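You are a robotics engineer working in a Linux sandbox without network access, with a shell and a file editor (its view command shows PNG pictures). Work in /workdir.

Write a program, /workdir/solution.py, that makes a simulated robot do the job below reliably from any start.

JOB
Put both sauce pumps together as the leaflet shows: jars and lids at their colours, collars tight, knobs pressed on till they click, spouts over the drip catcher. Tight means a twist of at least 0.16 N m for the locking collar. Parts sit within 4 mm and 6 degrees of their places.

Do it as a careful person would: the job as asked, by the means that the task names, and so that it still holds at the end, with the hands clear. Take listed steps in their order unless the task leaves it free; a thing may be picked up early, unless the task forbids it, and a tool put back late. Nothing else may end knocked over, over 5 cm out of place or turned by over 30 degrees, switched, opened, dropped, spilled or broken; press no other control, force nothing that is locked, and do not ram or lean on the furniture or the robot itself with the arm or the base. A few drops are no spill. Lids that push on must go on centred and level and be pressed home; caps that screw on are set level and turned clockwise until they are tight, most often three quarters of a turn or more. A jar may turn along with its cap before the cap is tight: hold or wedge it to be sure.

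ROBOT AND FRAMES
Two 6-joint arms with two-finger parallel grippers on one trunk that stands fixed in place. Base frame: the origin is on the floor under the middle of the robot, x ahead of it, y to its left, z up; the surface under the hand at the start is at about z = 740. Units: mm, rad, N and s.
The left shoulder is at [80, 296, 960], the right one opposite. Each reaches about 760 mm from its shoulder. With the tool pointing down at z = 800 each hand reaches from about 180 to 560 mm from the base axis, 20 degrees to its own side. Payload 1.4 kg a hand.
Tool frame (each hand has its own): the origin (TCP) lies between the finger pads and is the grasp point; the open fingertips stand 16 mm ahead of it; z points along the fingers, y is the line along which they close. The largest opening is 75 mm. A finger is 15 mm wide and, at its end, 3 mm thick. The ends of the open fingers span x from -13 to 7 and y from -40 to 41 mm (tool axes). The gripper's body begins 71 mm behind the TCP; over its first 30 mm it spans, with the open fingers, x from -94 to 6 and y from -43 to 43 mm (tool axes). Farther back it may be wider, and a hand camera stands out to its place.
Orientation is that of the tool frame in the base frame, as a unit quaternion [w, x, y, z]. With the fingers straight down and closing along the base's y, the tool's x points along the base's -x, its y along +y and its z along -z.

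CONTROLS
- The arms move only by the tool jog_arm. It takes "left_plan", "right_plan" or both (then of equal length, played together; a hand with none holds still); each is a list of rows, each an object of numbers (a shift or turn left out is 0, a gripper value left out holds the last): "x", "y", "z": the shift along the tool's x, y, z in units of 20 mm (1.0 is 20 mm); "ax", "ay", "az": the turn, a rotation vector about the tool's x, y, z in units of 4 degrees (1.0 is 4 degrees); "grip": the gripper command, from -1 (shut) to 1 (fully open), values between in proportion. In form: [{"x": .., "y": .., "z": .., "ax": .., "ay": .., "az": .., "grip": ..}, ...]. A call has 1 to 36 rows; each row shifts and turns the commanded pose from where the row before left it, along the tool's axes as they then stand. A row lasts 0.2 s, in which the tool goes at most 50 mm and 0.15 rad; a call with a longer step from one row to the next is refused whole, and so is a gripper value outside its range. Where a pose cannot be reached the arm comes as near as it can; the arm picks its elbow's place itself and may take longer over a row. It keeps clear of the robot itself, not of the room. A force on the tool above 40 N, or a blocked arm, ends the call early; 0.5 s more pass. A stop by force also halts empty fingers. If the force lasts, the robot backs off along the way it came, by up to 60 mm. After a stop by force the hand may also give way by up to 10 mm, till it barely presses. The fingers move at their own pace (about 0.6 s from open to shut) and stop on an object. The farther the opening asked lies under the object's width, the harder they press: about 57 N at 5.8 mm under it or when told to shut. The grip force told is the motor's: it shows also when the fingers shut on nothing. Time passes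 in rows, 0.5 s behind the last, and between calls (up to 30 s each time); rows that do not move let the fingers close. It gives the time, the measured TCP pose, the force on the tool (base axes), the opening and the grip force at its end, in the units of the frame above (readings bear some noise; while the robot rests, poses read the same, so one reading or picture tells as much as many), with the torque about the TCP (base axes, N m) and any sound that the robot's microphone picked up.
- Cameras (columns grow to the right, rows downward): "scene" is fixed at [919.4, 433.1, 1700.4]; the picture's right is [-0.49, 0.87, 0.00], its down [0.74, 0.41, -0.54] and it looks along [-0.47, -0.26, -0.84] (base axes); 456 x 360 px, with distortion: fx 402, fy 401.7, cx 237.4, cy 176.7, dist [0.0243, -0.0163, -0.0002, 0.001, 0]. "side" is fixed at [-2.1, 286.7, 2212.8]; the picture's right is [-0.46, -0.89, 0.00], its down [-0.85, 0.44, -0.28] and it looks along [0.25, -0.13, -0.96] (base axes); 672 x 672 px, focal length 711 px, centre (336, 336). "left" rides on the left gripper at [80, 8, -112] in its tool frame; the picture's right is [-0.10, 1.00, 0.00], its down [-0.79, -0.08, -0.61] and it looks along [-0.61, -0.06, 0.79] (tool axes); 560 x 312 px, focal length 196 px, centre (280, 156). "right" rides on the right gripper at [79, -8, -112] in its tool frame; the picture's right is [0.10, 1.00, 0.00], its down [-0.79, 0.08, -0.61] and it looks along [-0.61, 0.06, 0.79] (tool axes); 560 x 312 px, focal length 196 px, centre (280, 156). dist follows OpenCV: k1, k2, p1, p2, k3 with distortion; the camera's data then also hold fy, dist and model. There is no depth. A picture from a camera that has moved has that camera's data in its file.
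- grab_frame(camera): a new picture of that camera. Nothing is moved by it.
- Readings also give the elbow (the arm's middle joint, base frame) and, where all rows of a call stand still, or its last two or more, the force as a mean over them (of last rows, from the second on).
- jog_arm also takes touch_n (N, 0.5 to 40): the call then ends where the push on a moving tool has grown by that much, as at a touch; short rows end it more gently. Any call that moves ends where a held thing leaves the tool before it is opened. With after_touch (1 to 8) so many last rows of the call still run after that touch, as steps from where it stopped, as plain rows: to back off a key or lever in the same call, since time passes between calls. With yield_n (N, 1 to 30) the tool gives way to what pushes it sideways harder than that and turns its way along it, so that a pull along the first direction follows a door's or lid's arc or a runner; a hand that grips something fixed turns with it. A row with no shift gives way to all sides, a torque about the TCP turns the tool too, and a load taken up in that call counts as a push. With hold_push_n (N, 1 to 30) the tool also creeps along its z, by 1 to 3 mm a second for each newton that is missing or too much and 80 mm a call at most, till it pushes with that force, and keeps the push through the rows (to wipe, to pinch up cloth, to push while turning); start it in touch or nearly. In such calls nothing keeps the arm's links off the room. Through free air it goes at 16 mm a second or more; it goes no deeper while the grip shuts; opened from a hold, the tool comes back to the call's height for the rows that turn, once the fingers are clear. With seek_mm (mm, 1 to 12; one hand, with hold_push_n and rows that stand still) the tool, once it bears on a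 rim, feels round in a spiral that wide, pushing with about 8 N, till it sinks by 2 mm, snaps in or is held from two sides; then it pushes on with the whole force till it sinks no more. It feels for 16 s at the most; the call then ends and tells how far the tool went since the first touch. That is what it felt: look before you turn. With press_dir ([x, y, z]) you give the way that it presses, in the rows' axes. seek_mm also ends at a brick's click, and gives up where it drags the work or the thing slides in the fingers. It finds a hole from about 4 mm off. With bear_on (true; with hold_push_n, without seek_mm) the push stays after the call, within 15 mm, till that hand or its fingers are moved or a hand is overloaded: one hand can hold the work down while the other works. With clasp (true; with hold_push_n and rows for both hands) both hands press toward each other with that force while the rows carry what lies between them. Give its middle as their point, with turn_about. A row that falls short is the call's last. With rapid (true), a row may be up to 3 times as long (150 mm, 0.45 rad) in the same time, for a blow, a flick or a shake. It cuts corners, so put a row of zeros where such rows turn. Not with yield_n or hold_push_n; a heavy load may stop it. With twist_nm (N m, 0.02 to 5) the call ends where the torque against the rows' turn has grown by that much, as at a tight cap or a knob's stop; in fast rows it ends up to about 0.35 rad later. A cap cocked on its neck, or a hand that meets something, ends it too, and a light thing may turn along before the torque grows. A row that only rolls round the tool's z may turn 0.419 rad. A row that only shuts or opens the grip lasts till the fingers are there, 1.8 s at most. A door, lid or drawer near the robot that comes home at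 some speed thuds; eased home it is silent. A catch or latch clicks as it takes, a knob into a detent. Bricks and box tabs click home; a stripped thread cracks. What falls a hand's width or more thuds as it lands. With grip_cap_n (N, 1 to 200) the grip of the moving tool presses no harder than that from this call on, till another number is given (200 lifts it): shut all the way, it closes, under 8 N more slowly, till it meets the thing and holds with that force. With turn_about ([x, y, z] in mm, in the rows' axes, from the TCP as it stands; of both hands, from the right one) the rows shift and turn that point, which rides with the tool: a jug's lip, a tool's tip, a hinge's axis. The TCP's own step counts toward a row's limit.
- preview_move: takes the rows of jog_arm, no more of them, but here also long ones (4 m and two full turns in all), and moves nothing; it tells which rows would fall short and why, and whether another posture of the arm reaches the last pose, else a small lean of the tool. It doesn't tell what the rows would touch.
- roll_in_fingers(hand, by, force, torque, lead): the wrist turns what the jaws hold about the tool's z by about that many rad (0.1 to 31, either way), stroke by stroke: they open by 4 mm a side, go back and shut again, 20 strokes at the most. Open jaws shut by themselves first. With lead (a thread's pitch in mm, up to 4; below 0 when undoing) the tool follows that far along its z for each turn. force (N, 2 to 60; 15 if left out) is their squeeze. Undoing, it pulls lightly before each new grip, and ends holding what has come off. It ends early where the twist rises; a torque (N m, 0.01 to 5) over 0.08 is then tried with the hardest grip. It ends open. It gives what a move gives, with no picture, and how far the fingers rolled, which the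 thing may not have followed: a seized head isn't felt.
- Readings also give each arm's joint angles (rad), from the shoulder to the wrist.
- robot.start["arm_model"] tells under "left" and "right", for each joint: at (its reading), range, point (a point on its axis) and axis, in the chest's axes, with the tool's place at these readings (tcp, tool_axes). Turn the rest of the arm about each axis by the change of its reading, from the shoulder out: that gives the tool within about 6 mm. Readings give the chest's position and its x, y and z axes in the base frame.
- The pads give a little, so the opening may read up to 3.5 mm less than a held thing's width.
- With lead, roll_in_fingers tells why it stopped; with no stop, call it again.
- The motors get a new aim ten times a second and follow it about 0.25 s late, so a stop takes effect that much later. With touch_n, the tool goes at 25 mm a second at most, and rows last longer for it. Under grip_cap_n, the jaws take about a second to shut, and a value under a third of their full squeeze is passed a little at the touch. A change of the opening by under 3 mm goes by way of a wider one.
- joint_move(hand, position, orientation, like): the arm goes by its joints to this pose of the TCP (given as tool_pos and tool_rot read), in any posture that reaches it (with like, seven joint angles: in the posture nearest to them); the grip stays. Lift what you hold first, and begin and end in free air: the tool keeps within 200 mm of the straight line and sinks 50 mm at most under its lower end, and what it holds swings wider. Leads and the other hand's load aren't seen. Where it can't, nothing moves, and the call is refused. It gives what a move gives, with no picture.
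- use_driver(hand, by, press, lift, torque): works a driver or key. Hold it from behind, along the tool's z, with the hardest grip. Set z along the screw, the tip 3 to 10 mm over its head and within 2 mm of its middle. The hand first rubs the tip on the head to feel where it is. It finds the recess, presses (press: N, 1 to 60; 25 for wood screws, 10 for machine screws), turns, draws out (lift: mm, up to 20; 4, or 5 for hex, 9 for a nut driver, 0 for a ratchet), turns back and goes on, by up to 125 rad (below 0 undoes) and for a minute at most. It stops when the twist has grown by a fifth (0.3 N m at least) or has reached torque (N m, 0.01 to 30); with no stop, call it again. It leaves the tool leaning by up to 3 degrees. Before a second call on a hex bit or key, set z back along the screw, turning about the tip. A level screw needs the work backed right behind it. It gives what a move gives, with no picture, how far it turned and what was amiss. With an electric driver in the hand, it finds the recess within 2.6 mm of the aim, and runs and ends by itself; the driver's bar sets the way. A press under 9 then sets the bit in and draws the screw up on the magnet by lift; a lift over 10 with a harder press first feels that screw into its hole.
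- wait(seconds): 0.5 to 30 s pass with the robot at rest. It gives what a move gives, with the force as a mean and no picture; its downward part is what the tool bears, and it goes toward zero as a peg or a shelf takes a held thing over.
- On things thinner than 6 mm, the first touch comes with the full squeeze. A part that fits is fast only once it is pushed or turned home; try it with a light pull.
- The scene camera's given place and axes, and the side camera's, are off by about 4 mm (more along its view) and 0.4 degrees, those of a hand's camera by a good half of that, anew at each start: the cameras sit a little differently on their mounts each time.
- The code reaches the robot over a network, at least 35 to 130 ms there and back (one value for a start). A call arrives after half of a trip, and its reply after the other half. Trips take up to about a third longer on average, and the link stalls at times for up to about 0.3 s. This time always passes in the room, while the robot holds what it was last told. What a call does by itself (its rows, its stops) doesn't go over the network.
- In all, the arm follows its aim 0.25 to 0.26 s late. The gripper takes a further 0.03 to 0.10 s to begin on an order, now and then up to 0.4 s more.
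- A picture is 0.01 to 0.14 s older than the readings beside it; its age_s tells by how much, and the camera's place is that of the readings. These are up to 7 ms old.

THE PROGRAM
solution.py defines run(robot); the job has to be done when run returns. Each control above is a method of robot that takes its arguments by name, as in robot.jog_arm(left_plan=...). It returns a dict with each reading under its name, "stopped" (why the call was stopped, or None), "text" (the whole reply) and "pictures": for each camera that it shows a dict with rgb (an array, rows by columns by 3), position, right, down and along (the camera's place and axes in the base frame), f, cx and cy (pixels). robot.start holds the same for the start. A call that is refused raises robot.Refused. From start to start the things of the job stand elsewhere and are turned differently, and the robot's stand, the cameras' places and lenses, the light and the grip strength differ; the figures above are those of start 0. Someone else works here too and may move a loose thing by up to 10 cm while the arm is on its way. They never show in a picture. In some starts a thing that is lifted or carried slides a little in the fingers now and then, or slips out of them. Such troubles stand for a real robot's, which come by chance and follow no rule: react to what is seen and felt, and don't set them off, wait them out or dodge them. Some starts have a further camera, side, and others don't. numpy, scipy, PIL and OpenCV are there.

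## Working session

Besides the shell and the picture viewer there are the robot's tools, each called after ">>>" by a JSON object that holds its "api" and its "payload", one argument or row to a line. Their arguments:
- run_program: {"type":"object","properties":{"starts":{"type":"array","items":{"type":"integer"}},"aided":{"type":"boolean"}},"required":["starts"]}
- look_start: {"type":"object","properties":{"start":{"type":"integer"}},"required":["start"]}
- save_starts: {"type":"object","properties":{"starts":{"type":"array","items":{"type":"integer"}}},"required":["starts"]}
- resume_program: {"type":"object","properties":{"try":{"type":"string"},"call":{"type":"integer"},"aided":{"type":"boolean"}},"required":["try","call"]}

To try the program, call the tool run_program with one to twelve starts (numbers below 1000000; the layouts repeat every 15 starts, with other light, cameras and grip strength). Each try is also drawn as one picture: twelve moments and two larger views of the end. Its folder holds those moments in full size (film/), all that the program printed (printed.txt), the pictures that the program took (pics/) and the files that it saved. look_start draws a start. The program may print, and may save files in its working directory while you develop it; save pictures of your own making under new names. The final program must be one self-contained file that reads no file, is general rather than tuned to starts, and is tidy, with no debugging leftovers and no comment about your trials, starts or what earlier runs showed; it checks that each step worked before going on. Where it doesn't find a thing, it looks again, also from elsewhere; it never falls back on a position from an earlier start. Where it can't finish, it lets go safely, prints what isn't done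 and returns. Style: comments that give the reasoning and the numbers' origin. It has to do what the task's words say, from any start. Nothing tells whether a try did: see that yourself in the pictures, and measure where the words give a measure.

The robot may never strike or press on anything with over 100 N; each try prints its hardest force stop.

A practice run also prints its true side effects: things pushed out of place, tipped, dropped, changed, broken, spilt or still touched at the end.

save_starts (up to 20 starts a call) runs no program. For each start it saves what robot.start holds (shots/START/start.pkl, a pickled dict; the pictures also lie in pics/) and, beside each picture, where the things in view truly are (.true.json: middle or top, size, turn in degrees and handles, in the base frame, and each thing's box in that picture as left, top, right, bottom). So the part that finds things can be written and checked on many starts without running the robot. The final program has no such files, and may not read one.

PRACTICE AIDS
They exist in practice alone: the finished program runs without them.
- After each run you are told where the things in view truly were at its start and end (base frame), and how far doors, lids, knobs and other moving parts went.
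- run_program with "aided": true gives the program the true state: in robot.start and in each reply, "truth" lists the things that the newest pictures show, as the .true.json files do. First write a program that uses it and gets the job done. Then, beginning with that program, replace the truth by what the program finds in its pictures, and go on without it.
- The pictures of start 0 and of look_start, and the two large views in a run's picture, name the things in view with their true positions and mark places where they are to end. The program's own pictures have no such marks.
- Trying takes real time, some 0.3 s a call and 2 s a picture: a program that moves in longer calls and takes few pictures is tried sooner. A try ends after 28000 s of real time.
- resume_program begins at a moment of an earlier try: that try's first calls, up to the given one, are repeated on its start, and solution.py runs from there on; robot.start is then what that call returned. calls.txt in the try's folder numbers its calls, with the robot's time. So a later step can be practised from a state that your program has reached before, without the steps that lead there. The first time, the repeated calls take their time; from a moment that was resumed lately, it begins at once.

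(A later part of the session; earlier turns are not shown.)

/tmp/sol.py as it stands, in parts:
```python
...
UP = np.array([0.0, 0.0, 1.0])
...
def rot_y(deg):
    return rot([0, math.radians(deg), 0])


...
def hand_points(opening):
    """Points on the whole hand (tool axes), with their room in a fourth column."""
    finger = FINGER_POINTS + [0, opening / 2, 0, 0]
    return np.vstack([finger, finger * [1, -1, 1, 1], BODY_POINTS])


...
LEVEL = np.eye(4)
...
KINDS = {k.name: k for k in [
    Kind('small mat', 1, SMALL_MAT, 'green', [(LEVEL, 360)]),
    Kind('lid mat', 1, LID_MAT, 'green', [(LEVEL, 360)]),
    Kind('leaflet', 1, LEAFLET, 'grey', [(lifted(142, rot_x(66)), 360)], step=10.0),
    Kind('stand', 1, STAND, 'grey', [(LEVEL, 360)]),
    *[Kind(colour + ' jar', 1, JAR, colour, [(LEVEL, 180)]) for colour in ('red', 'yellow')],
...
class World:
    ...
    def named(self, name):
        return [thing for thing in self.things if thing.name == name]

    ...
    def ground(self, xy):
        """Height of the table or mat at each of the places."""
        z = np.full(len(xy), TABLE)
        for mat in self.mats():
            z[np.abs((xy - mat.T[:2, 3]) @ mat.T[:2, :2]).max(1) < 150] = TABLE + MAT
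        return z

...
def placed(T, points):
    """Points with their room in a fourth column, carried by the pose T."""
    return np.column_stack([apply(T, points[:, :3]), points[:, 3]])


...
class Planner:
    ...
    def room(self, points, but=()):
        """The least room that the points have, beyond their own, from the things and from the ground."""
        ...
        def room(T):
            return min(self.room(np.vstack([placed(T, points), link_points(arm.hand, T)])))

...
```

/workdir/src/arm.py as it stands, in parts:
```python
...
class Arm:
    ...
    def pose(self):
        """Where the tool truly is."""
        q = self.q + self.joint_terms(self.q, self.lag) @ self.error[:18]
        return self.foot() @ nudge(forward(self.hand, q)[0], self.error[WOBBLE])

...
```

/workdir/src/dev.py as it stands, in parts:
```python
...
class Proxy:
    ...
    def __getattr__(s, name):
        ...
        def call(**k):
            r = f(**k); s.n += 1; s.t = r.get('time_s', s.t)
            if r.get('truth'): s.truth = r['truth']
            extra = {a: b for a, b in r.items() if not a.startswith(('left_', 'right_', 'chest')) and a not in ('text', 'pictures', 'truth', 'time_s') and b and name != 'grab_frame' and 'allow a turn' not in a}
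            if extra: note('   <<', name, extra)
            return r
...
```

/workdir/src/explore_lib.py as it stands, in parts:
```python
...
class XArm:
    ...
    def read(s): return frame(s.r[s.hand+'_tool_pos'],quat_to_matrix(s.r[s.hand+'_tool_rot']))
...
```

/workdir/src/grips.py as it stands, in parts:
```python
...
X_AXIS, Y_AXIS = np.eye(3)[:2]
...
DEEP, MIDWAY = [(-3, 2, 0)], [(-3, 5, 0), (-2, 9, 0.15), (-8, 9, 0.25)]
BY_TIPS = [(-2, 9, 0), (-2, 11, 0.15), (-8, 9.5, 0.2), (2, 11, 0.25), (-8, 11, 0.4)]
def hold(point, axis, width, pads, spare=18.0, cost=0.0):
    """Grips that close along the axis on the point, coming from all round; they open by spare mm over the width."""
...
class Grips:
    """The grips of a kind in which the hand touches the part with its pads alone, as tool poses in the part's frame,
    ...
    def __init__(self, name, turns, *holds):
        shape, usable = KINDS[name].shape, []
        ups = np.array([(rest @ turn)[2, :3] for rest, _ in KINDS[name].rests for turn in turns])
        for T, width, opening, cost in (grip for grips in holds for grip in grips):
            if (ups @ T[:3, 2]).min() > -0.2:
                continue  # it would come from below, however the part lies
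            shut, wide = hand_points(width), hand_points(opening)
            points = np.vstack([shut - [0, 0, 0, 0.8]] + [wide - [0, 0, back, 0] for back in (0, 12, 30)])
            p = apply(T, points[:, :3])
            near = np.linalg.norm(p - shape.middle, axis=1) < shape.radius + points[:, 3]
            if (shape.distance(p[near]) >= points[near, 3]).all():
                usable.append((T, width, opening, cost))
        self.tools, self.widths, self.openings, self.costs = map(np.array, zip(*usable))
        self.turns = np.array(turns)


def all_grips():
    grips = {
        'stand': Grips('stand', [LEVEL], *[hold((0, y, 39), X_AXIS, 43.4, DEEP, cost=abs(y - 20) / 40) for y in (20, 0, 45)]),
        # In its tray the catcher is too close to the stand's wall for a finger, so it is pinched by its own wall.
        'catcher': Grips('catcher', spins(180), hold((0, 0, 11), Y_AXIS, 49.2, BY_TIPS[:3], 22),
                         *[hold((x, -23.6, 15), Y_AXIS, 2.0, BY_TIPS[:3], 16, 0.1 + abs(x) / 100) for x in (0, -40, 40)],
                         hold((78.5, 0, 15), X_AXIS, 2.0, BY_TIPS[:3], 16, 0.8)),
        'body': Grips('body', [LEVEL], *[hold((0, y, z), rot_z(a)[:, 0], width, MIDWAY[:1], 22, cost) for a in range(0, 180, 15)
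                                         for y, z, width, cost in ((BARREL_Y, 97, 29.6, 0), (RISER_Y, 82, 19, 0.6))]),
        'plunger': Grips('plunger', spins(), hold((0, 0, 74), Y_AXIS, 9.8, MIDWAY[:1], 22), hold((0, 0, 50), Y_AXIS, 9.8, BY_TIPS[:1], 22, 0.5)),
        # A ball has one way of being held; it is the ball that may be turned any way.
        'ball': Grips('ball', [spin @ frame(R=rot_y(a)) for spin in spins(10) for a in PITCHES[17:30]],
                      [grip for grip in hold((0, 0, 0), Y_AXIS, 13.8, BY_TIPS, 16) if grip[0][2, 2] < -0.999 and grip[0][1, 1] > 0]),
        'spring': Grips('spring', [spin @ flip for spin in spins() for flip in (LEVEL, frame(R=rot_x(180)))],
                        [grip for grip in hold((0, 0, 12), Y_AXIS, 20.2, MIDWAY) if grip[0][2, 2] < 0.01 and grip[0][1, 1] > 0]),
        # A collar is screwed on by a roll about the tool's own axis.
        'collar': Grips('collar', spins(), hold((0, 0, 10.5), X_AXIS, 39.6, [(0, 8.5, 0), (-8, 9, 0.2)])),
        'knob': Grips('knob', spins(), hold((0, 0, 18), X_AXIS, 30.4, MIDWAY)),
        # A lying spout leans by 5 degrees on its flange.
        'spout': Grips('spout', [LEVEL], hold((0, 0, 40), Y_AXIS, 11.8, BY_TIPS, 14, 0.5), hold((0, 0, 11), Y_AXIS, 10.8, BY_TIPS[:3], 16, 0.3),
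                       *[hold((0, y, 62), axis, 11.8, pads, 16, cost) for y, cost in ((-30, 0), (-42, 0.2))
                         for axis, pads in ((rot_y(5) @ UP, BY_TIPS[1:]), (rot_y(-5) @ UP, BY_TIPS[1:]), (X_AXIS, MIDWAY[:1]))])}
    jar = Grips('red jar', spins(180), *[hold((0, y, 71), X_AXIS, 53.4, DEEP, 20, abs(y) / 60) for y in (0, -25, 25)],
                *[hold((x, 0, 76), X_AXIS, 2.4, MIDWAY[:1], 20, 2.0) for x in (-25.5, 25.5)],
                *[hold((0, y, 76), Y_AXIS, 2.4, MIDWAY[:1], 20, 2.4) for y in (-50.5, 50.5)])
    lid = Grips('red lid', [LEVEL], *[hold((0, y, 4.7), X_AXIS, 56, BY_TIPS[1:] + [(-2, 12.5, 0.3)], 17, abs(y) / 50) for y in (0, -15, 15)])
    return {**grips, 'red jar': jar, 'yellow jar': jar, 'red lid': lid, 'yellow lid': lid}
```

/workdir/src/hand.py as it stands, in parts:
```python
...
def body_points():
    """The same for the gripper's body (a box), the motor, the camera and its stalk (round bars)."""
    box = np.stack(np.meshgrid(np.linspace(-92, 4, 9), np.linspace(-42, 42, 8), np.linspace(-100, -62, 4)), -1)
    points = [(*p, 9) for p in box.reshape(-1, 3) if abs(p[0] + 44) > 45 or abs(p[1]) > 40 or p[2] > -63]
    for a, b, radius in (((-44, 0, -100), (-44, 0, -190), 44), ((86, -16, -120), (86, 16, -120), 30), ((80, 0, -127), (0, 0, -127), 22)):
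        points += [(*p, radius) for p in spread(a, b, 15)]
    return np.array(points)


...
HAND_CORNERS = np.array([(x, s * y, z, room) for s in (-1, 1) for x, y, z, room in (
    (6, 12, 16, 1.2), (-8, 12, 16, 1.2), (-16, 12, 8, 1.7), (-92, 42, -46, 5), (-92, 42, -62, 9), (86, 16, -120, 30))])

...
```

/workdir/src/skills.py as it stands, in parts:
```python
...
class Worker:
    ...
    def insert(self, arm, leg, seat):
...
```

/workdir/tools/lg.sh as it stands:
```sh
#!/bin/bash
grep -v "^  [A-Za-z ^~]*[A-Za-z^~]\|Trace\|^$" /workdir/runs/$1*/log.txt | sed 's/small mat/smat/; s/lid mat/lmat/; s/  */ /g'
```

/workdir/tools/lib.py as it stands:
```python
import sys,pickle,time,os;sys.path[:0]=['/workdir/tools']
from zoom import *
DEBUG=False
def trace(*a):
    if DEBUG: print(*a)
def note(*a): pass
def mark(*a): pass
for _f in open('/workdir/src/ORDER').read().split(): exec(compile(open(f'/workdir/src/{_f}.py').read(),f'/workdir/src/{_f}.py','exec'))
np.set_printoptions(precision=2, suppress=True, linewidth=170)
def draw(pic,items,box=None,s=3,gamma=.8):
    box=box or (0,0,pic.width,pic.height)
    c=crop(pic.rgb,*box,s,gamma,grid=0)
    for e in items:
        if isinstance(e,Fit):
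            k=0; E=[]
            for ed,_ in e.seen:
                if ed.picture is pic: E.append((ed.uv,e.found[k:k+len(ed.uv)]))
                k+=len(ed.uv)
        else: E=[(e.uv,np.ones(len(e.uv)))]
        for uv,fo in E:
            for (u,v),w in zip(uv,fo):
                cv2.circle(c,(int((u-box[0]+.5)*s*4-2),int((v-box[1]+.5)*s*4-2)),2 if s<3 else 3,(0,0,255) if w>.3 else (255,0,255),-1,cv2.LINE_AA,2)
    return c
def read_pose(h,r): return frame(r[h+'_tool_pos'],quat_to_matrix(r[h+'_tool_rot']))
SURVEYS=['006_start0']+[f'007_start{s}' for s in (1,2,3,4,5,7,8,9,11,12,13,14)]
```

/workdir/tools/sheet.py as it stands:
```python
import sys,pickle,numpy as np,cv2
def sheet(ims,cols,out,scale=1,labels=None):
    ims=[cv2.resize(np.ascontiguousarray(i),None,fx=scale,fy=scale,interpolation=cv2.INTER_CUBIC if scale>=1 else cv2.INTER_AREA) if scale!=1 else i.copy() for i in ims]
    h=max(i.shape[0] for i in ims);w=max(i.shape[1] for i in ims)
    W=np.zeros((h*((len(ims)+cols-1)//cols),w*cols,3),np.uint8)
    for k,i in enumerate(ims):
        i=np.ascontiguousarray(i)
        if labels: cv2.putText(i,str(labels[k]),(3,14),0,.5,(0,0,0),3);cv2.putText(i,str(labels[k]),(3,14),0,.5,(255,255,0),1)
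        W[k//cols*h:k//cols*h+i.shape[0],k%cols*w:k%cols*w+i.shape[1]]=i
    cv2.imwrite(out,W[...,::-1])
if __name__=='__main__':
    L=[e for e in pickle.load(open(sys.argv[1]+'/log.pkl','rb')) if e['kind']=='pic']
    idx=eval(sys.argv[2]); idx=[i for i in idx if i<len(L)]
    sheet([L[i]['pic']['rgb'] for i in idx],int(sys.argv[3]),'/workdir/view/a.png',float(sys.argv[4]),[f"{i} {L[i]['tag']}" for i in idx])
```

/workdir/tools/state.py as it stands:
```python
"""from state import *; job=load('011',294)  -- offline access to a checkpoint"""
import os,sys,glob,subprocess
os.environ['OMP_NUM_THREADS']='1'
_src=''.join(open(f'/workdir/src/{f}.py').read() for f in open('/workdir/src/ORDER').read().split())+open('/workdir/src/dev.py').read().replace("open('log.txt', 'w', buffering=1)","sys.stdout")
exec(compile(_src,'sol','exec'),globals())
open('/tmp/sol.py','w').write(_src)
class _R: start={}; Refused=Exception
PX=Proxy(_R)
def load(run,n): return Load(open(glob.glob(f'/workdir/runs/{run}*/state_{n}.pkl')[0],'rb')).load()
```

```bash
cd /workdir; tools/lg.sh 021 | cut -c1-220 | tail -130; cat /tmp/p0.txt
```

```text
 680 1113 << jog_arm {'stops so far': '1, the hardest at 40 N'}
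 680 1113 at [ 0.4 -1. 2.1]
 681 1113 fit smat:0.62/88/s1.7 spout:0.46/259/s2.7
 681 1113 seen [ 0.6 -1.6 0.7]
 682 1114 << jog_arm {'stops so far': '1, the hardest at 40 N'}
 683 1116 << jog_arm {'stops so far': '1, the hardest at 40 N'}
 683 1116 settled [-0.8 -0.5 0.2]
 684 1116 << jog_arm {'stops so far': '1, the hardest at 40 N'}
 684 1116 width 16.30 11.80 59.30
 685 1117 << jog_arm {'stops so far': '1, the hardest at 40 N'}
 686 1119 << jog_arm {'stops so far': '1, the hardest at 40 N'}
 686 1119 the fingers missed the spout
 686 1119 MARK 17 cpu 48
 686 1119 LEG spout left True 4.50 11.80
 687 1124 << jog_arm {'stops so far': '1, the hardest at 40 N'}
 688 1124 fit smat:0.63/149/s1.0 spout:0.56/301/s0.8
 689 1126 << jog_arm {'stops so far': '1, the hardest at 40 N'}
 689 1126 at [-0. -0. 1.5]
 690 1126 fit smat:0.62/78/s1.7 spout:0.46/256/s2.5
 690 1126 seen [ 0.1 -1.6 0.6]
 691 1127 << jog_arm {'stops so far': '1, the hardest at 40 N'}
 692 1128 << jog_arm {'stops so far': '1, the hardest at 40 N'}
 692 1128 settled [-0. -0.2 0.5]
 693 1129 << jog_arm {'stops so far': '1, the hardest at 40 N'}
 693 1129 width 16.30 11.80 58.70
 694 1130 << jog_arm {'stops so far': '1, the hardest at 40 N'}
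 695 1132 << jog_arm {'stops so far': '1, the hardest at 40 N'}
 695 1132 the fingers missed the spout
 695 1132 LEG spout left True 4.40 11.80
 696 1137 << jog_arm {'stops so far': '1, the hardest at 40 N'}
 697 1137 fit smat:0.64/149/s1.2 spout:0.53/300/s0.6
 698 1139 << jog_arm {'stops so far': '1, the hardest at 40 N'}
 698 1139 at [ 0.2 -0.6 1.4]
 699 1139 fit smat:0.60/77/s1.2 spout:0.46/258/s2.0
 699 1139 seen [ 0.2 -1.4 0.4]
 700 1140 << jog_arm {'stops so far': '1, the hardest at 40 N'}
 700 1140 settled [-0.7 -1.1 0.4]
 701 1141 << jog_arm {'stops so far': '1, the hardest at 40 N'}
 701 1141 width 16.30 11.80 59.10
 702 1142 << jog_arm {'stops so far': '1, the hardest at 40 N'}
 703 1143 << jog_arm {'stops so far': '1, the hardest at 40 N'}
 703 1143 the fingers missed the spout
 703 1143 LEG spout left True 4.40 11.80
 704 1148 << jog_arm {'stops so far': '1, the hardest at 40 N'}
 705 1148 fit smat:0.65/149/s0.9 spout:0.53/301/s0.9
 706 1150 << jog_arm {'stops so far': '1, the hardest at 40 N'}
 706 1150 at [-0.9 -0.2 1.1]
 707 1150 fit smat:0.63/76/s1.0 spout:0.45/260/s2.0
 707 1150 seen [-1. -0.7 0.5]
 708 1152 << jog_arm {'stops so far': '1, the hardest at 40 N'}
 709 1153 << jog_arm {'stops so far': '1, the hardest at 40 N'}
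 709 1153 settled [-0.3 -0.6 0.4]
 710 1154 << jog_arm {'stops so far': '1, the hardest at 40 N'}
 710 1154 width 16.30 11.80 58.70
 711 1155 << jog_arm {'stops so far': '1, the hardest at 40 N'}
 712 1156 << jog_arm {'stops so far': '1, the hardest at 40 N'}
 712 1156 the fingers missed the spout
 712 1156 LEG spout left True 4.40 11.80
 713 1160 << jog_arm {'stops so far': '1, the hardest at 40 N'}
 714 1160 fit smat:0.63/148/s1.3 spout:0.52/303/s0.7
 715 1162 << jog_arm {'stops so far': '1, the hardest at 40 N'}
 715 1162 at [-0.7 -0.2 1.1]
 716 1162 fit smat:0.60/74/s1.4 spout:0.44/259/s2.2
 716 1162 seen [-0.8 -0.9 0.4]
 716 1162 settled [-0.8 -0.9 0.4]
 717 1163 << jog_arm {'stops so far': '1, the hardest at 40 N'}
 717 1163 width 16.30 11.80 59.00
 718 1164 << jog_arm {'stops so far': '1, the hardest at 40 N'}
 719 1166 << jog_arm {'stops so far': '1, the hardest at 40 N'}
 719 1166 the fingers missed the spout
 719 1166 LEG spout left True 4.40 11.80
 720 1169 << jog_arm {'stops so far': '1, the hardest at 40 N'}
 721 1169 fit smat:0.62/147/s1.1 spout:0.54/302/s1.1
 722 1171 << jog_arm {'stops so far': '1, the hardest at 40 N'}
 722 1171 at [ 0.5 -1.9 1.2]
 723 1171 fit smat:0.63/73/s1.5 spout:0.41/247/s3.0
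 723 1171 seen [ 0.7 -3. 0.5]
 724 1172 << jog_arm {'stops so far': '1, the hardest at 40 N'}
 725 1173 << jog_arm {'stops so far': '1, the hardest at 40 N'}
 726 1175 << jog_arm {'stops so far': '1, the hardest at 40 N'}
 726 1175 settled [ 0.3 -0.8 0.8]
 727 1176 << jog_arm {'stops so far': '1, the hardest at 40 N'}
 727 1176 width 16.30 11.80 59.20
 728 1176 << jog_arm {'stops so far': '1, the hardest at 40 N'}
 729 1178 << jog_arm {'stops so far': '1, the hardest at 40 N'}
 729 1178 the fingers missed the spout
 729 1178 LEG spout left True 4.50 11.80
 730 1181 << jog_arm {'stops so far': '1, the hardest at 40 N'}
 731 1181 fit smat:0.63/132/s1.1 spout:0.53/303/s0.6
 732 1183 << jog_arm {'stops so far': '1, the hardest at 40 N'}
 732 1183 at [0.8 0.3 1.3]
 733 1183 fit smat:0.60/74/s1.4 spout:0.45/257/s2.4
 733 1183 seen [ 0.9 -1. 0.3]
 734 1184 << jog_arm {'stops so far': '1, the hardest at 40 N'}
 734 1184 settled [-0.7 -0.6 0.1]
 735 1186 << jog_arm {'stops so far': '1, the hardest at 40 N'}
 735 1186 width 16.30 11.80 59.10
 736 1186 << jog_arm {'stops so far': '1, the hardest at 40 N'}
 737 1188 << jog_arm {'stops so far': '1, the hardest at 40 N'}
 737 1188 the fingers missed the spout
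 737 1188 LEG spout left True 4.40 11.80
 738 1191 << jog_arm {'stops so far': '1, the hardest at 40 N'}
 739 1191 fit smat:0.64/117/s1.4 spout:0.54/302/s0.7
 740 1193 << jog_arm {'stops so far': '1, the hardest at 40 N'}
 740 1193 at [0.2 0.6 0.8]
 741 1193 fit smat:0.61/72/s1.0 spout:0.46/256/s1.9
 741 1193 seen [ 0. -0.8 -0.1]
 741 1193 settled [ 0. -0.8 -0.1]
 742 1194 << jog_arm {'stops so far': '1, the hardest at 40 N'}
 742 1194 width 16.30 11.80 58.80
 743 1196 << jog_arm {'stops so far': '1, the hardest at 40 N'}
 744 1198 << jog_arm {'stops so far': '1, the hardest at 40 N'}
 744 1198 the fingers missed the spout
 744 1198 LEG spout left True 4.40 11.80
 745 1201 << jog_arm {'stops so far': '1, the hardest at 40 N'}
 746 1201 fit smat:0.63/117/s1.3 spout:0.55/302/s1.2
 747 1203 << jog_arm {'stops so far': '1, the hardest at 40 N'}
 747 1203 at [-0.4 0.7 1. ]
 748 1203 fit smat:0.59/71/s1.0 spout:0.47/259/s2.0
 748 1203 seen [-0.9 -0.4 0.1]
 749 1204 << jog_arm {'stops so far': '1, the hardest at 40 N'}
 750 1205 << jog_arm {'stops so far': '1, the hardest at 40 N'}
 750 1205 settled [-0.9 -0.5 0.1]
 751 1206 << jog_arm {'stops so far': '1, the hardest at 40 N'}
 751 1206 width 16.30 11.80 58.60
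 752 1207 << jog_arm {'stops so far': '1, the hardest at 40 N'}
 753 1209 << jog_arm {'stops so far': '1, the hardest at 40 N'}
 753 1209 the fingers missed the spout
 753 1209 MARK 17 cpu 74
 753 1209 END cpu 74 MB 163
006_start0 stand [484. 164.] -> [344. 134.] ['ball', 'spring'] 0.6
    ball:R0/0  spring:L8/8  catcher:L1/0w2  jar:L0/0  jar:L8/8  body:L8/8  body:L41/49c2.5  lid:L0/0  lid:L8/8  ball:L33/0  ball:R0/24  spring:L25/65c2.9[4s]  spring:R41/41[4s]  plunger:L41/41  plunger:R33/33  collar:L16/0  collar:R0/0 L0/0  knob:L41/41  knob:R24/24  spout:R3/5c5.4[5s] L46/49c3.4y0[5s]  spout:NONE 30
007_start2 stand [437. 175.] -> [407. 185.] [] 0.9
    catcher:L8/8w2  jar:L0/0  jar:L8/8  body:L33/33  body:L33/33  lid:L0/0  lid:L8/8  ball:L8/0[4s]  ball:R0/41  spring:L41/49c2.6[5s]  spring:L8/8  plunger:L33/32  plunger:L25/24  collar:R7/8 L0/0  collar:L0/0  knob:L25/24  knob:R41/41  spout:NONE spout:NONE 20
007_start4 stand [518.  53.] -> [408.  83.] [] 0.0
    catcher:L0/0w2  jar:L8/8  jar:L13/16  body:L32/32  body:L57/57c3.7  lid:L8/8  lid:L8/8  ball:R0/24  ball:R0/8  spring:R24/24  spring:R8/8  plunger:R33/32  plunger:R25/24  collar:NONE collar:R0/0  knob:R24/24  knob:R16/16  spout:R25/28c8.8[4s] L46/49c4.5y75[4s]  13
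007_start7 stand [431.  68.] -> [301.  68.] [] 0.1
    catcher:L11/0w2  jar:L0/0  jar:L8/8  body:L8/8  body:L24/24  lid:L0/0  lid:L0/0  ball:R0/24  ball:R0/0  spring:NONE spring:R33/57c2.5[4s]  plunger:R24/24  plunger:R8/8  collar:R0/0 L0/0  collar:R0/0  knob:R24/25  knob:R16/16  spout:R8/13c5.7[4s] L46/49c3.4y0[4s]  spout:R47/49c4.9y-90[3s]  26
007_start9 stand [383.  62.] -> [343.  82.] [] 0.0
    catcher:L11/0w2  jar:L0/0  jar:L4/8  body:L16/16  body:L49/49c4.2[3s] L8/8  lid:L0/0  lid:L8/8  ball:L25/0  ball:R33/16  spring:R25/24  spring:L25/24  plunger:R33/33  plunger:R16/16  collar:R0/0 L0/0  collar:R0/0  knob:R33/33  knob:R16/16  spout:R3/3c5.4[4s] L46/49c3.4y0[4s]  spout:R6/8c6.6[6s] R46/49c4.0y15[4s]  26
007_start12 stand [542.  99.] -> [402. 129.] ['spring'] 0.1
    spring:L0/0  catcher:L1/0w2  jar:L0/0  jar:L17/16  body:L32/33  body:L65/65c6.2 L8/8  lid:L0/0  lid:L8/8  ball:L16/0  ball:R33/25  spring:L0/0  spring:R25/25  plunger:R25/25 L8/8  plunger:R33/33  collar:R0/0 L0/0  collar:R2/0c2.7 L0/0  knob:L41/41  knob:R24/25  spout:R2/0c5.6[4s] L46/49c3.5y0[3s]  spout:R30/30c7.8[4s] R46/49c4.5y90  22
007_start14 stand [456. 118.] -> [296.  88.] ['spring'] 0.5
    spring:R0/0  catcher:L5/0w2 L0/0w2  jar:L0/0  jar:L1/0  body:L8/8  body:L16/16  lid:L0/0  lid:L0/0  ball:L0/0  ball:R0/8  spring:L1/0  spring:R25/65c2.7[5s]  plunger:R24/25  plunger:R16/16  collar:R9/8 L0/0  collar:R0/0  knob:R25/25  knob:R16/16  spout:L47/49c4.6y0[3s]  spout:R31/30c8.9[4s] R46/49c4.3y75[3s]  24
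```

```bash
cd /workdir; sed -i "s/and 'allow a turn' not in a}/and 'allow a turn' not in a and a != 'stops so far'}/" src/dev.py; tools/lg.sh 021 | grep -v "<< jog_arm {'stops so far': '1, the hardest at 40 N'}" | grep -v " fit " | cut -c1-200 | head -75
```

```text
 553 915 LEG knob right True 1.50 30.40
 558 926 at [ 0.3 -3.3 -2.6]
 559 926 seen [ 1.2 -2.1 -3. ]
 561 928 settled [-0.3 -0.4 -0.6]
 562 930 width 28.90 30.40 58.90
 564 931 in hand [-0.2 -0.1 1.4][ 0.3 3.1 -0.1]
 571 941 over [-2.5 -2.2 2.2]
 572 942 sank 2 [-1.4 1.2 6.6] [2.6 3.3 1.4]
 573 945 << jog_arm {'heard': 'snap'}
 573 945 circled [ 1.9 -0.4 8.9] [-1.2 0.8 -0.1]
 574 948 circled [ 1.3 -1.5 7.3] [2.1 4.5 1. ]
 575 950 circled [ 2.5 0.1 -0.8] [3.8 5.2 1.1]
 576 952 sank -4 [0.6 1.1 5.3] [3.7 5. 3.3]
 580 955 sits 0.66 [-0.1 -0. 1.5][ 0.1 -0. -0. ]
 580 955 MARK 16 cpu 5
 580 955 LEG knob right True 0.60 30.40
 583 963 at [-0.4 -2.4 -2.6]
 584 963 seen [-0.2 -3.1 -3.1]
 588 968 settled [ 0.7 -0.3 -1.3]
 589 969 width 29.30 30.40 58.70
 591 970 in hand [-1.4 -0. 1.9][-0. 2.7 -0.1]
 598 981 over [-2.8 -2. 1.7]
 599 982 << jog_arm {'heard': 'snap'}
 599 982 sank 2 [2.4 1.9 0.1] [1.6 3. 4.5]
 600 983 sank -4 [2.4 2.3 5.8] [1.7 2.7 7.4]
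 604 987 sits 0.61 [0.1 0. 2. ][0.1 0. 0. ]
 604 987 MARK 17 cpu 6
 604 987 LEG spout right True 4.50 11.80
 607 999 at [1.9 0.4 1.2]
 608 999 seen [1.5 0. 0.1]
 612 1004 settled [3.4 0. 1. ]
 613 1005 width 16.30 11.80 59.20
 615 1007 the fingers missed the spout
 615 1007 LEG spout right True 4.50 11.80
 618 1015 << jog_arm {'stopped': 'stopped in row 6 (right hand): the force on the tool passed its limit at 40 N (the readings are from after the stop); the commanded pose is now the measured one', 'st
 618 1015 the right arm was stopped: stopped in row 6 (right hand): the force on the tool passed its limit at 40 N (the readings are from after the stop); the commanded pose is now the measured one
 618 1015 LEG spout right True 4.70 11.80
 619 1021 << joint_move {'stops so far': '1, the hardest at 40 N'}
 622 1024 at [1.3 2.4 1.7]
 623 1024 seen [1.2 2.2 0.8]
 627 1029 settled [1.2 1.8 0.8]
 628 1030 width 16.30 11.80 58.50
 630 1032 the fingers missed the spout
 630 1032 LEG spout right False 5.20 10.80
 633 1042 at [-0.2 0.5 0.7]
 634 1042 seen [-1.4 1.1 3.8]
 638 1046 settled [-0.6 0.5 2.3]
 639 1047 width 9.90 10.80 58.70
 641 1048 in hand [ 1.7 0.2 -2.6][-0. -0.2 -0.5]
 645 1054 down [-0.7 -0.5 -2.7]
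 648 1056 LEG spout left True 3.50 11.80
 652 1072 at [-0.8 -1.6 2.1]
 653 1072 seen [-1.3 -2.4 1.3]
 656 1076 settled [-0.3 -1.1 0.1]
 657 1076 width 16.30 11.80 58.90
 659 1079 the fingers missed the spout
 659 1079 LEG spout left True 3.30 11.80
 662 1086 at [0.4 0.5 1.4]
 663 1086 seen [0.7 0.4 0.5]
 663 1086 settled [0.7 0.4 0.5]
 664 1088 width 16.30 11.80 58.90
 666 1090 the fingers missed the spout
 666 1090 LEG spout left True 3.30 11.80
 669 1098 at [0.5 0.3 1.7]
 670 1098 seen [ 0.7 -0.8 0.5]
 674 1103 settled [-0.8 -0.5 1.1]
 675 1104 width 16.30 11.80 59.00
 677 1106 the fingers missed the spout
 677 1106 LEG spout left True 3.30 11.80
 680 1113 at [ 0.4 -1. 2.1]
 681 1113 seen [ 0.6 -1.6 0.7]
 683 1116 settled [-0.8 -0.5 0.2]
 684 1116 width 16.30 11.80 59.30
 686 1119 the fingers missed the spout
 686 1119 MARK 17 cpu 48
```

```bash
cd /workdir; cat tools/looks.py; ls runs/021_start6/looks | sort -n | tr '\n' ' '
```

```text
"""looks.py run "[calls]" cols scale [x0,y0,x1,y1] [raw]"""
import sys,glob,pickle,cv2,numpy as np
sys.path.insert(0,'/workdir/tools')
from sheet import sheet
run=glob.glob(f'/workdir/runs/{sys.argv[1]}*')[0]; s=float(sys.argv[4]); box=eval(sys.argv[5]) if len(sys.argv)>5 else (0,0,560,312); ims=[]; lab=[]
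for n in eval(sys.argv[2]):
    try: D=pickle.load(open(f'{run}/looks/{n}.pkl','rb'))
    except FileNotFoundError: continue
    if 'rgb' not in D:
        G=[int(l.split()[0]) for l in open(f'{run}/calls.txt') if 'grab' in l]; D['rgb']=cv2.imread(sorted(glob.glob(f'{run}/pics/*.png'))[4+G.index(n)])[...,::-1]
    im=D['rgb'][box[1]:box[3],box[0]:box[2]]; im=(255*(im/255.)**.75).astype(np.uint8)
    im=cv2.resize(np.ascontiguousarray(im),None,fx=s,fy=s,interpolation=cv2.INTER_CUBIC)
    try:
        if len(sys.argv)<7:
          for uv,fo in pickle.load(open(f'{run}/looks/{n}.pkl','rb'))['uv']:
            for (u,v),w in zip(uv.astype(float),fo): cv2.circle(im,(int((u-box[0]+.5)*s*4-2),int((v-box[1]+.5)*s*4-2)),2 if s<3 else 3,(0,0,255) if w>.3 else (255,0,255),-1,cv2.LINE_AA,2)
    except FileNotFoundError: pass
    ims.append(im); lab.append(n)
sheet(ims,int(sys.argv[3]),'/workdir/view/a.png',1,lab)
557.pkl 559.pkl 564.pkl 566.pkl 568.pkl 580.pkl 582.pkl 584.pkl 591.pkl 593.pkl 595.pkl 604.pkl 606.pkl 608.pkl 617.pkl 621.pkl 623.pkl 632.pkl 634.pkl 641.pkl 643.pkl 648.pkl 651.pkl 653.pkl 661.pkl 663.pkl 668.pkl 670.pkl 679.pkl 681.pkl 688.pkl 690.pkl 697.pkl 699.pkl 705.pkl 707.pkl 714.pkl 716.pkl 721.pkl 723.pkl 731.pkl 733.pkl 739.pkl 741.pkl 746.pkl 748.pkl 
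```

```bash
cd /workdir; python3 tools/looks.py 021 "[606,608,617,634,641,653]" 3 1.6 "[90,40,470,312]"
```

```text
(no output)
```

View /workdir/view/a.png

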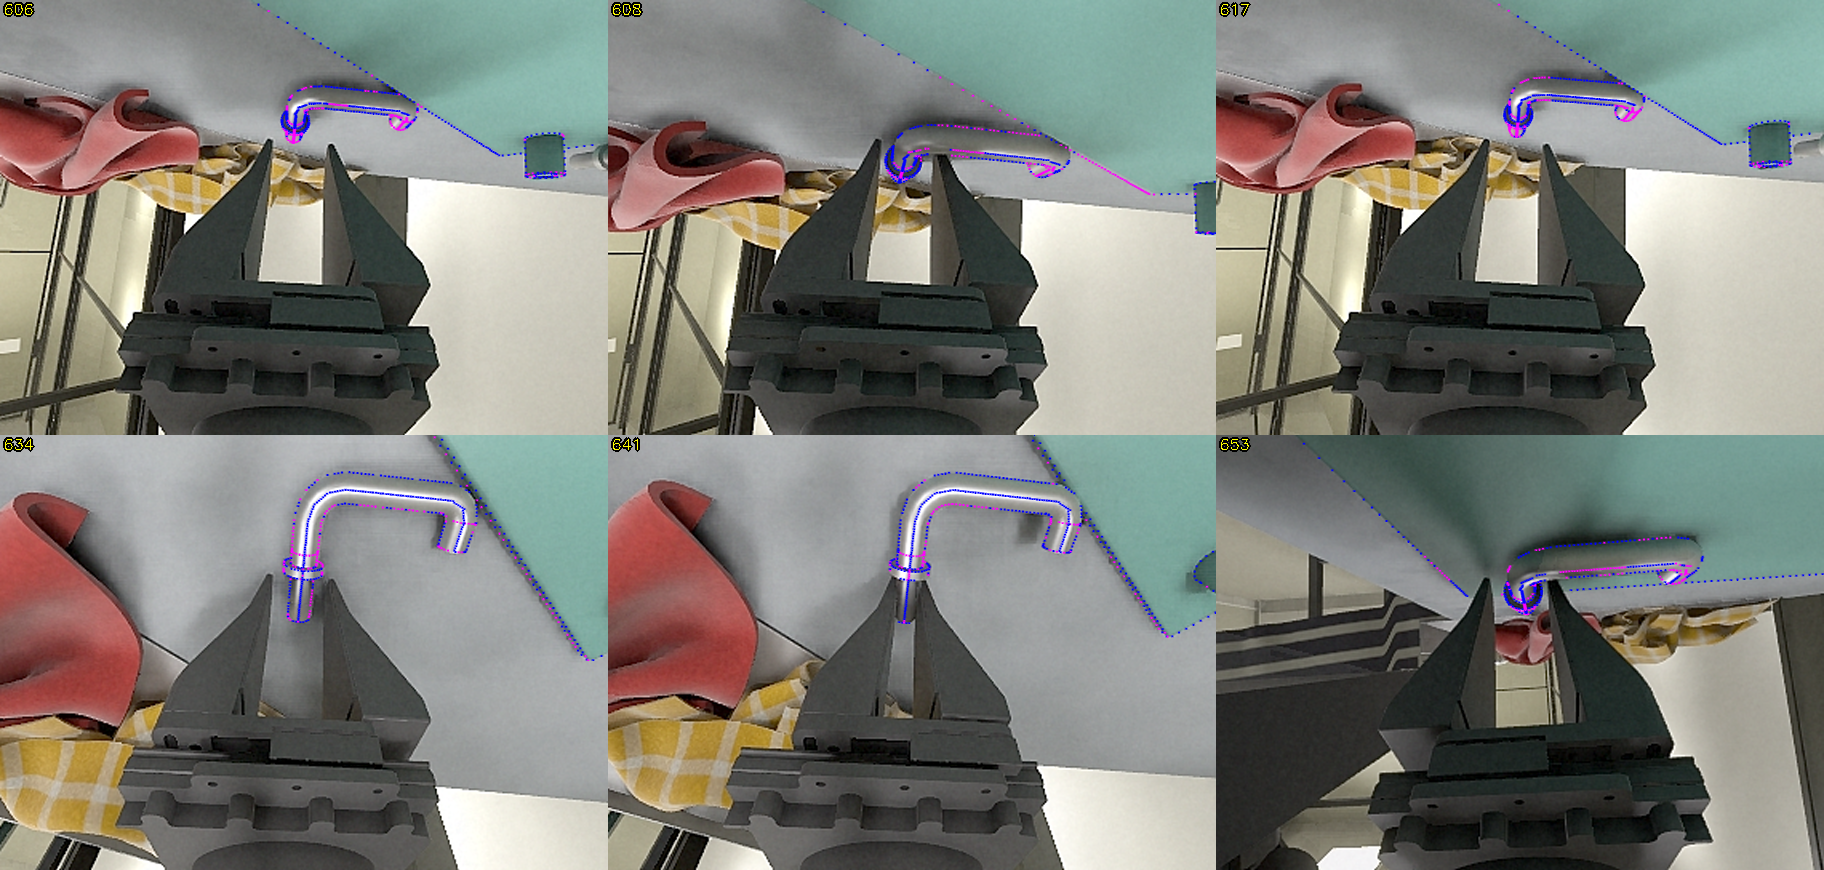

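```bash
cd /workdir; sed -n '605,620p' runs/021_start6/calls.txt | cut -c1-200; cat > /tmp/a.py <<'E'
import sys; sys.path.insert(0,'/workdir/tools')
from state import *
job=load('021',604); w=job.world; arm=w.arms['right']
for l in open('/workdir/runs/021_start6/lags.txt'):
    d=json.loads(l)
    if 604<d['n']<628:
        arm.q=np.array(d['q']); arm.lag=np.array(d['lag']); T=arm.pose(); P=placed(T,hand_points(28)); c=P[:,2]-P[:,3]-w.ground(P[:,:2]); k=np.argmin(c+100*(hand_points(28)[:,2]>-30))
        print(d['n'],T[:3,3],round(math.degrees(math.acos(-T[2,2]))),c[k].round(1),hand_points(28)[k],P[k],(arm.lag*1000), job.planner.room(P,w.named('spout')))
for t in w.things:
    if not t.parent: print(t.name,t.T[:3,3])
E
python3 /tmp/a.py
```

```text
605 997.1 s jog_arm
606 997.2 s grab_frame
607 999.1 s jog_arm
608 999.1 s grab_frame
609 1000.5 s jog_arm
610 1001.6 s jog_arm
611 1002.8 s jog_arm
612 1004.0 s jog_arm
613 1005.0 s jog_arm
614 1005.9 s jog_arm
615 1007.3 s jog_arm
616 1013.2 s jog_arm
617 1013.2 s grab_frame
618 1015.1 s jog_arm
619 1020.8 s joint_move
620 1022.0 s jog_arm
605 [ 338.9 -296.4  793. ] 44 41.0 [  86.    8. -120.   30.] [ 259.8 -174.2  819.    30. ] [ -4.1  -4.5  -3.9  23.8  -5.2 -15.1] (30.0, np.float64(35.968502095203576))
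607 [ 364.  -331.9  757. ] 45 2.7 [  86.    8. -120.   30.] [ 281.7 -211.3  780.7   30. ] [  2.2   9.9 -15.   -1.9   5.5 -19. ] (30.0, np.float64(0.07020674483510447))
609 [ 369.  -332.3  759.2] 46 1.9 [  86.   -8. -120.   30.] [ 275.  -220.1  779.9   30. ] [ -8.7 -17.4   2.1  22.7  -5.4 -24.4] (30.0, np.float64(1.9053756604326963))
610 [ 365.6 -332.5  757.8] 46 1.2 [  86.   -8. -120.   30.] [ 271.9 -220.2  779.2   30. ] [ -9.6 -17.4  -0.8  35.3  -5.4 -25.9] (30.0, np.float64(0.998277258878943))
611 [ 365.5 -332.6  757.7] 46 1.1 [  86.   -8. -120.   30.] [ 271.8 -220.3  779.1   30. ] [-11.3 -17.7  -0.8  36.4  -5.6 -29.1] (30.0, np.float64(0.8979795960399315))
612 [ 365.7 -331.9  757.9] 46 1.3 [  86.   -8. -120.   30.] [ 272.4 -219.3  779.3   30. ] [-10.5 -17.3   1.2  32.1  -4.9 -22.2] (30.0, np.float64(0.975558644395278))
615 [ 343.7 -299.9  795.7] 46 38.7 [  86.   -8. -120.   30.] [ 250.4 -187.2  816.7   30. ] [ -7.3 -26.2 -14.9  32.6  -4.  -17.5] (30.0, np.float64(38.64916255891785))
616 [ 340.1 -300.4  795.4] 46 39.2 [  86.   -8. -120.   30.] [ 246.8 -187.7  817.2   30. ] [ -8.9 -24.  -15.4  33.8  -3.5 -17.3] (30.0, np.float64(38.50342664414404))
620 [ 340.4 -298.   796.3] 46 38.5 [  86.   -8. -120.   30.] [ 244.5 -187.3  816.5   30. ] [ -2.7 -14.1   6.9   2.2  -3.9   1.9] (30.0, np.float64(38.46735439117208))
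622 [ 366.  -328.6  757.7] 47 -1.2 [  86.   -8. -120.   30.] [ 267.2 -220.3  776.8   30. ] [  5.8  17.4  -7.5 -15.5   5.9   2.3] (30.0, np.float64(-1.175092301110226))
624 [ 366.  -328.4  757.6] 47 -1.9 [  86.   -8. -120.   30.] [ 266.9 -220.2  776.1   30. ] [ 6.8 13.1  2.3  8.6 -7.6  0.9] (30.0, np.float64(-1.894072283679975))
625 [ 366.1 -328.8  757.7] 47 -1.2 [  86.   -8. -120.   30.] [ 267.  -220.7  776.8   30. ] [  6.5  14.3  -8.7  11.5 -10.9  -0.8] (30.0, np.float64(-1.2121921343007216))
626 [ 366.1 -328.7  757.7] 47 -1.8 [  86.   -8. -120.   30.] [ 267.  -220.6  776.2   30. ] [  7.8  14.1   2.1   9.8 -11.8   0.7] (30.0, np.float64(-1.7923645393198058))
627 [ 366.  -329.   757.7] 47 -1.5 [  86.   -8. -120.   30.] [ 267.2 -220.5  776.5   30. ] [  9.   14.   -6.2   7.8 -11.3   3.5] (30.0, np.float64(-1.4714233066233646))
small mat [ 381.7 -123.7  739.7]
lid mat [367.8 469.2 739.6]
leaflet [631.1 132.6 879.5]
stand [317.  134.6 738.9]
spout [ 547.4 -233.8  752. ]
spout [ 385.2 -366.5  749.5]
```

```bash
cd /workdir; python3 - <<'E'
p='src/grips.py'; s=open(p).read()
a=s.index("        # A lying spout leans"); b=s.index("    jar = Grips(")
s=s[:a]+"""        # A lying spout leans by 5 degrees on its flange. It is taken by its top tube and put in with the hand level;
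        # the grip on its inlet is for moving it, that from above for turning it in the riser.
        'spout': Grips('spout', [LEVEL], hold((0, 0, 11), Y_AXIS, 10.8, BY_TIPS[:3], 16, 0.3),
                       *[hold((0, y, 62), axis, 11.8, pads, 18, cost) for y, cost in ((-27, 0), (-35, 0.1), (-43, 0.2))
                         for axis, pads in ((rot_y(5) @ UP, BY_TIPS[1:]), (rot_y(-5) @ UP, BY_TIPS[1:]), (X_AXIS, MIDWAY[:1]))])}
"""+s[b:]
s=s.replace("for rest, _ in KINDS[name].rests for turn in turns])","for rest in [LEVEL] + [rest for rest, _ in KINDS[name].rests] for turn in turns])")
open(p,'w').write(s)
p='src/hand.py'; s=open(p).read()
s=s.replace("(86, 16, -120, 30)","(86, 16, -120, 37)").replace("(86, 16, -120), 30)","(86, 16, -120), 37)")
open(p,'w').write(s)
E
cat tools/replay.py | head -40; cd tools; (timeout 500 python3 plan0.py "range(0,13,2)" > /tmp/p0.txt 2>&1 & timeout 500 python3 plan0.py "range(1,13,2)" > /tmp/p1.txt 2>&1; wait); cat /tmp/p0.txt /tmp/p1.txt | sed -E 's/(catcher|jar|lid|plunger|knob):[LR0-9/w]+  //g'
```

```text
from lib import *
class Replay:
    """plays a survey log as a robot"""
    def __init__(s,run):
        s.L=pics(run); s.start=dict(s.L[0]['r'],pictures={e['hand']:e['pic'] for e in s.L[:2]})
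        s.truth={}
        for e in s.L:
            for t in e['truth'] or []: s.truth[(t['name'],*t['centre'])]=t
        s.truth=list(s.truth.values())
    def grab_frame(s,camera): return {'pictures':{camera:s.e['pic']}}
    def look(s,W,k):
        s.e=e=s.L[k]; a=W.arms[e['hand']]; a.take(e['r']); a.lag=e['lag']; p=W.look(a); p.k=k; return p
NAMES={'pump stand':'stand','red sauce jar':'red jar','yellow sauce jar':'yellow jar','red jar lid':'red lid','yellow jar lid':'yellow lid','drip catcher':'catcher','pump body':'body','pump plunger':'plunger','valve ball':'ball','pump spring':'spring','pump spout':'spout'}
def kind_of(t): return NAMES.get(t['name']) or ('collar' if 'collar' in t['name'] else 'knob' if 'knob' in t['name'] else None)
006_start0 stand [484. 164.] -> [344. 134.] ['ball', 'spring'] 0.5
    ball:R0/0  spring:L8/8  body:L8/8  body:L41/49c2.5  ball:L33/0  ball:R0/24  spring:L25/65c2.9[5s]  spring:R41/41[4s]  collar:L16/0  collar:R0/0 L0/0  spout:NONE spout:NONE 25
007_start2 stand [437. 175.] -> [407. 185.] [] 0.9
    body:L33/33  body:L33/33  ball:L8/0[3s]  ball:R0/41  spring:L41/49c2.6[3s]  spring:L8/8  collar:R7/8 L0/0  collar:L0/0  spout:NONE spout:NONE 16
007_start4 stand [518.  53.] -> [408.  83.] [] 0.1
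    body:L32/32  body:L57/57c3.7  ball:R0/24  ball:R0/8  spring:R24/24  spring:R8/8  collar:NONE collar:R0/0  spout:NONE 8
007_start7 stand [431.  68.] -> [301.  68.] [] 0.1
    body:L8/8  body:L24/24  ball:R0/24  ball:R0/0  spring:NONE spring:R33/57c2.5[6s]  collar:R0/0 L0/0  collar:R0/0  spout:NONE spout:NONE 25
007_start9 stand [383.  62.] -> [343.  82.] [] 0.0
    body:L16/16  body:L49/49c4.2[3s] L8/8  ball:L25/0  ball:R33/16[3s]  spring:R25/24  spring:L25/24  collar:R0/0 L0/0  collar:R0/0  spout:NONE spout:NONE 18
007_start12 stand [542.  99.] -> [402. 129.] ['spring'] 0.1
    spring:L0/0  body:L32/33  body:L65/65c6.2 L8/8  ball:L16/0  ball:R33/25  spring:L0/0  spring:R25/25  plunger:R25/25 L8/8  collar:R0/0 L0/0  collar:R2/0c2.7 L0/0  spout:NONE spout:NONE 21
007_start14 stand [456. 118.] -> [296.  88.] ['spring'] 0.7
    spring:R0/0  catcher:L5/0w2 L0/0w2  body:L8/8  body:L16/16  ball:L0/0  ball:R0/8  spring:L1/0  spring:R25/65c2.7[6s]  collar:R3/16 L0/0  collar:R0/0  spout:NONE spout:NONE 25
007_start1 stand [561. 171.] -> [391. 151.] ['spring', 'ball'] 0.3
    spring:L0/0  ball:L0/8  body:L46/49c2.9  body:L43/57w19c5.3 L8/8  ball:L16/0  ball:L8/0  spring:L0/0  spring:L33/33  collar:R5/8 L0/0  collar:R1/0 L0/0  knob:R0/0 L8/8  spout:NONE spout:NONE 24
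007_start3 stand [479. 109.] -> [349.  99.] ['ball', 'spring', 'spring'] 0.4
    ball:L0/0  spring:L0/0  spring:L0/0  body:L25/33c2.5 L0/0  body:L57/57c5.1 L8/8  ball:L0/0  ball:L16/0  spring:L0/0  spring:L8/8  collar:R9/8 L0/0  collar:R0/0 L0/0  spout:NONE spout:NONE 24
007_start5 stand [501.  82.] -> [401. 102.] [] 0.1
    body:L42/49c2.7  body:L49/57c3.4  ball:R25/41  ball:R8/25  spring:L16/16  spring:R24/25  collar:R13/8c2.6 L0/0  collar:R6/8c3.0 L0/0  spout:NONE spout:R11/85c4.8y15[3s]  15
007_start8 stand [374. 105.] -> [294.  95.] [] 0.0
    body:L27/33  body:L25/25  ball:L8/0  ball:R8/8  spring:L0/0  spring:R8/8  collar:R2/0 L0/0  collar:R0/0  spout:NONE spout:NONE 13
007_start11 stand [508. 216.] -> [398. 196.] ['spring'] 0.4
    spring:L0/0  body:L33/33  body:L41/41  ball:L0/0  ball:L8/0  spring:L0/0  spring:R33/33  collar:R9/8 L0/0  collar:L0/0  spout:NONE spout:NONE 16
007_start13 stand [294. 120.] -> [294. 120.] [] 0.1
    knob:NONE 4
```

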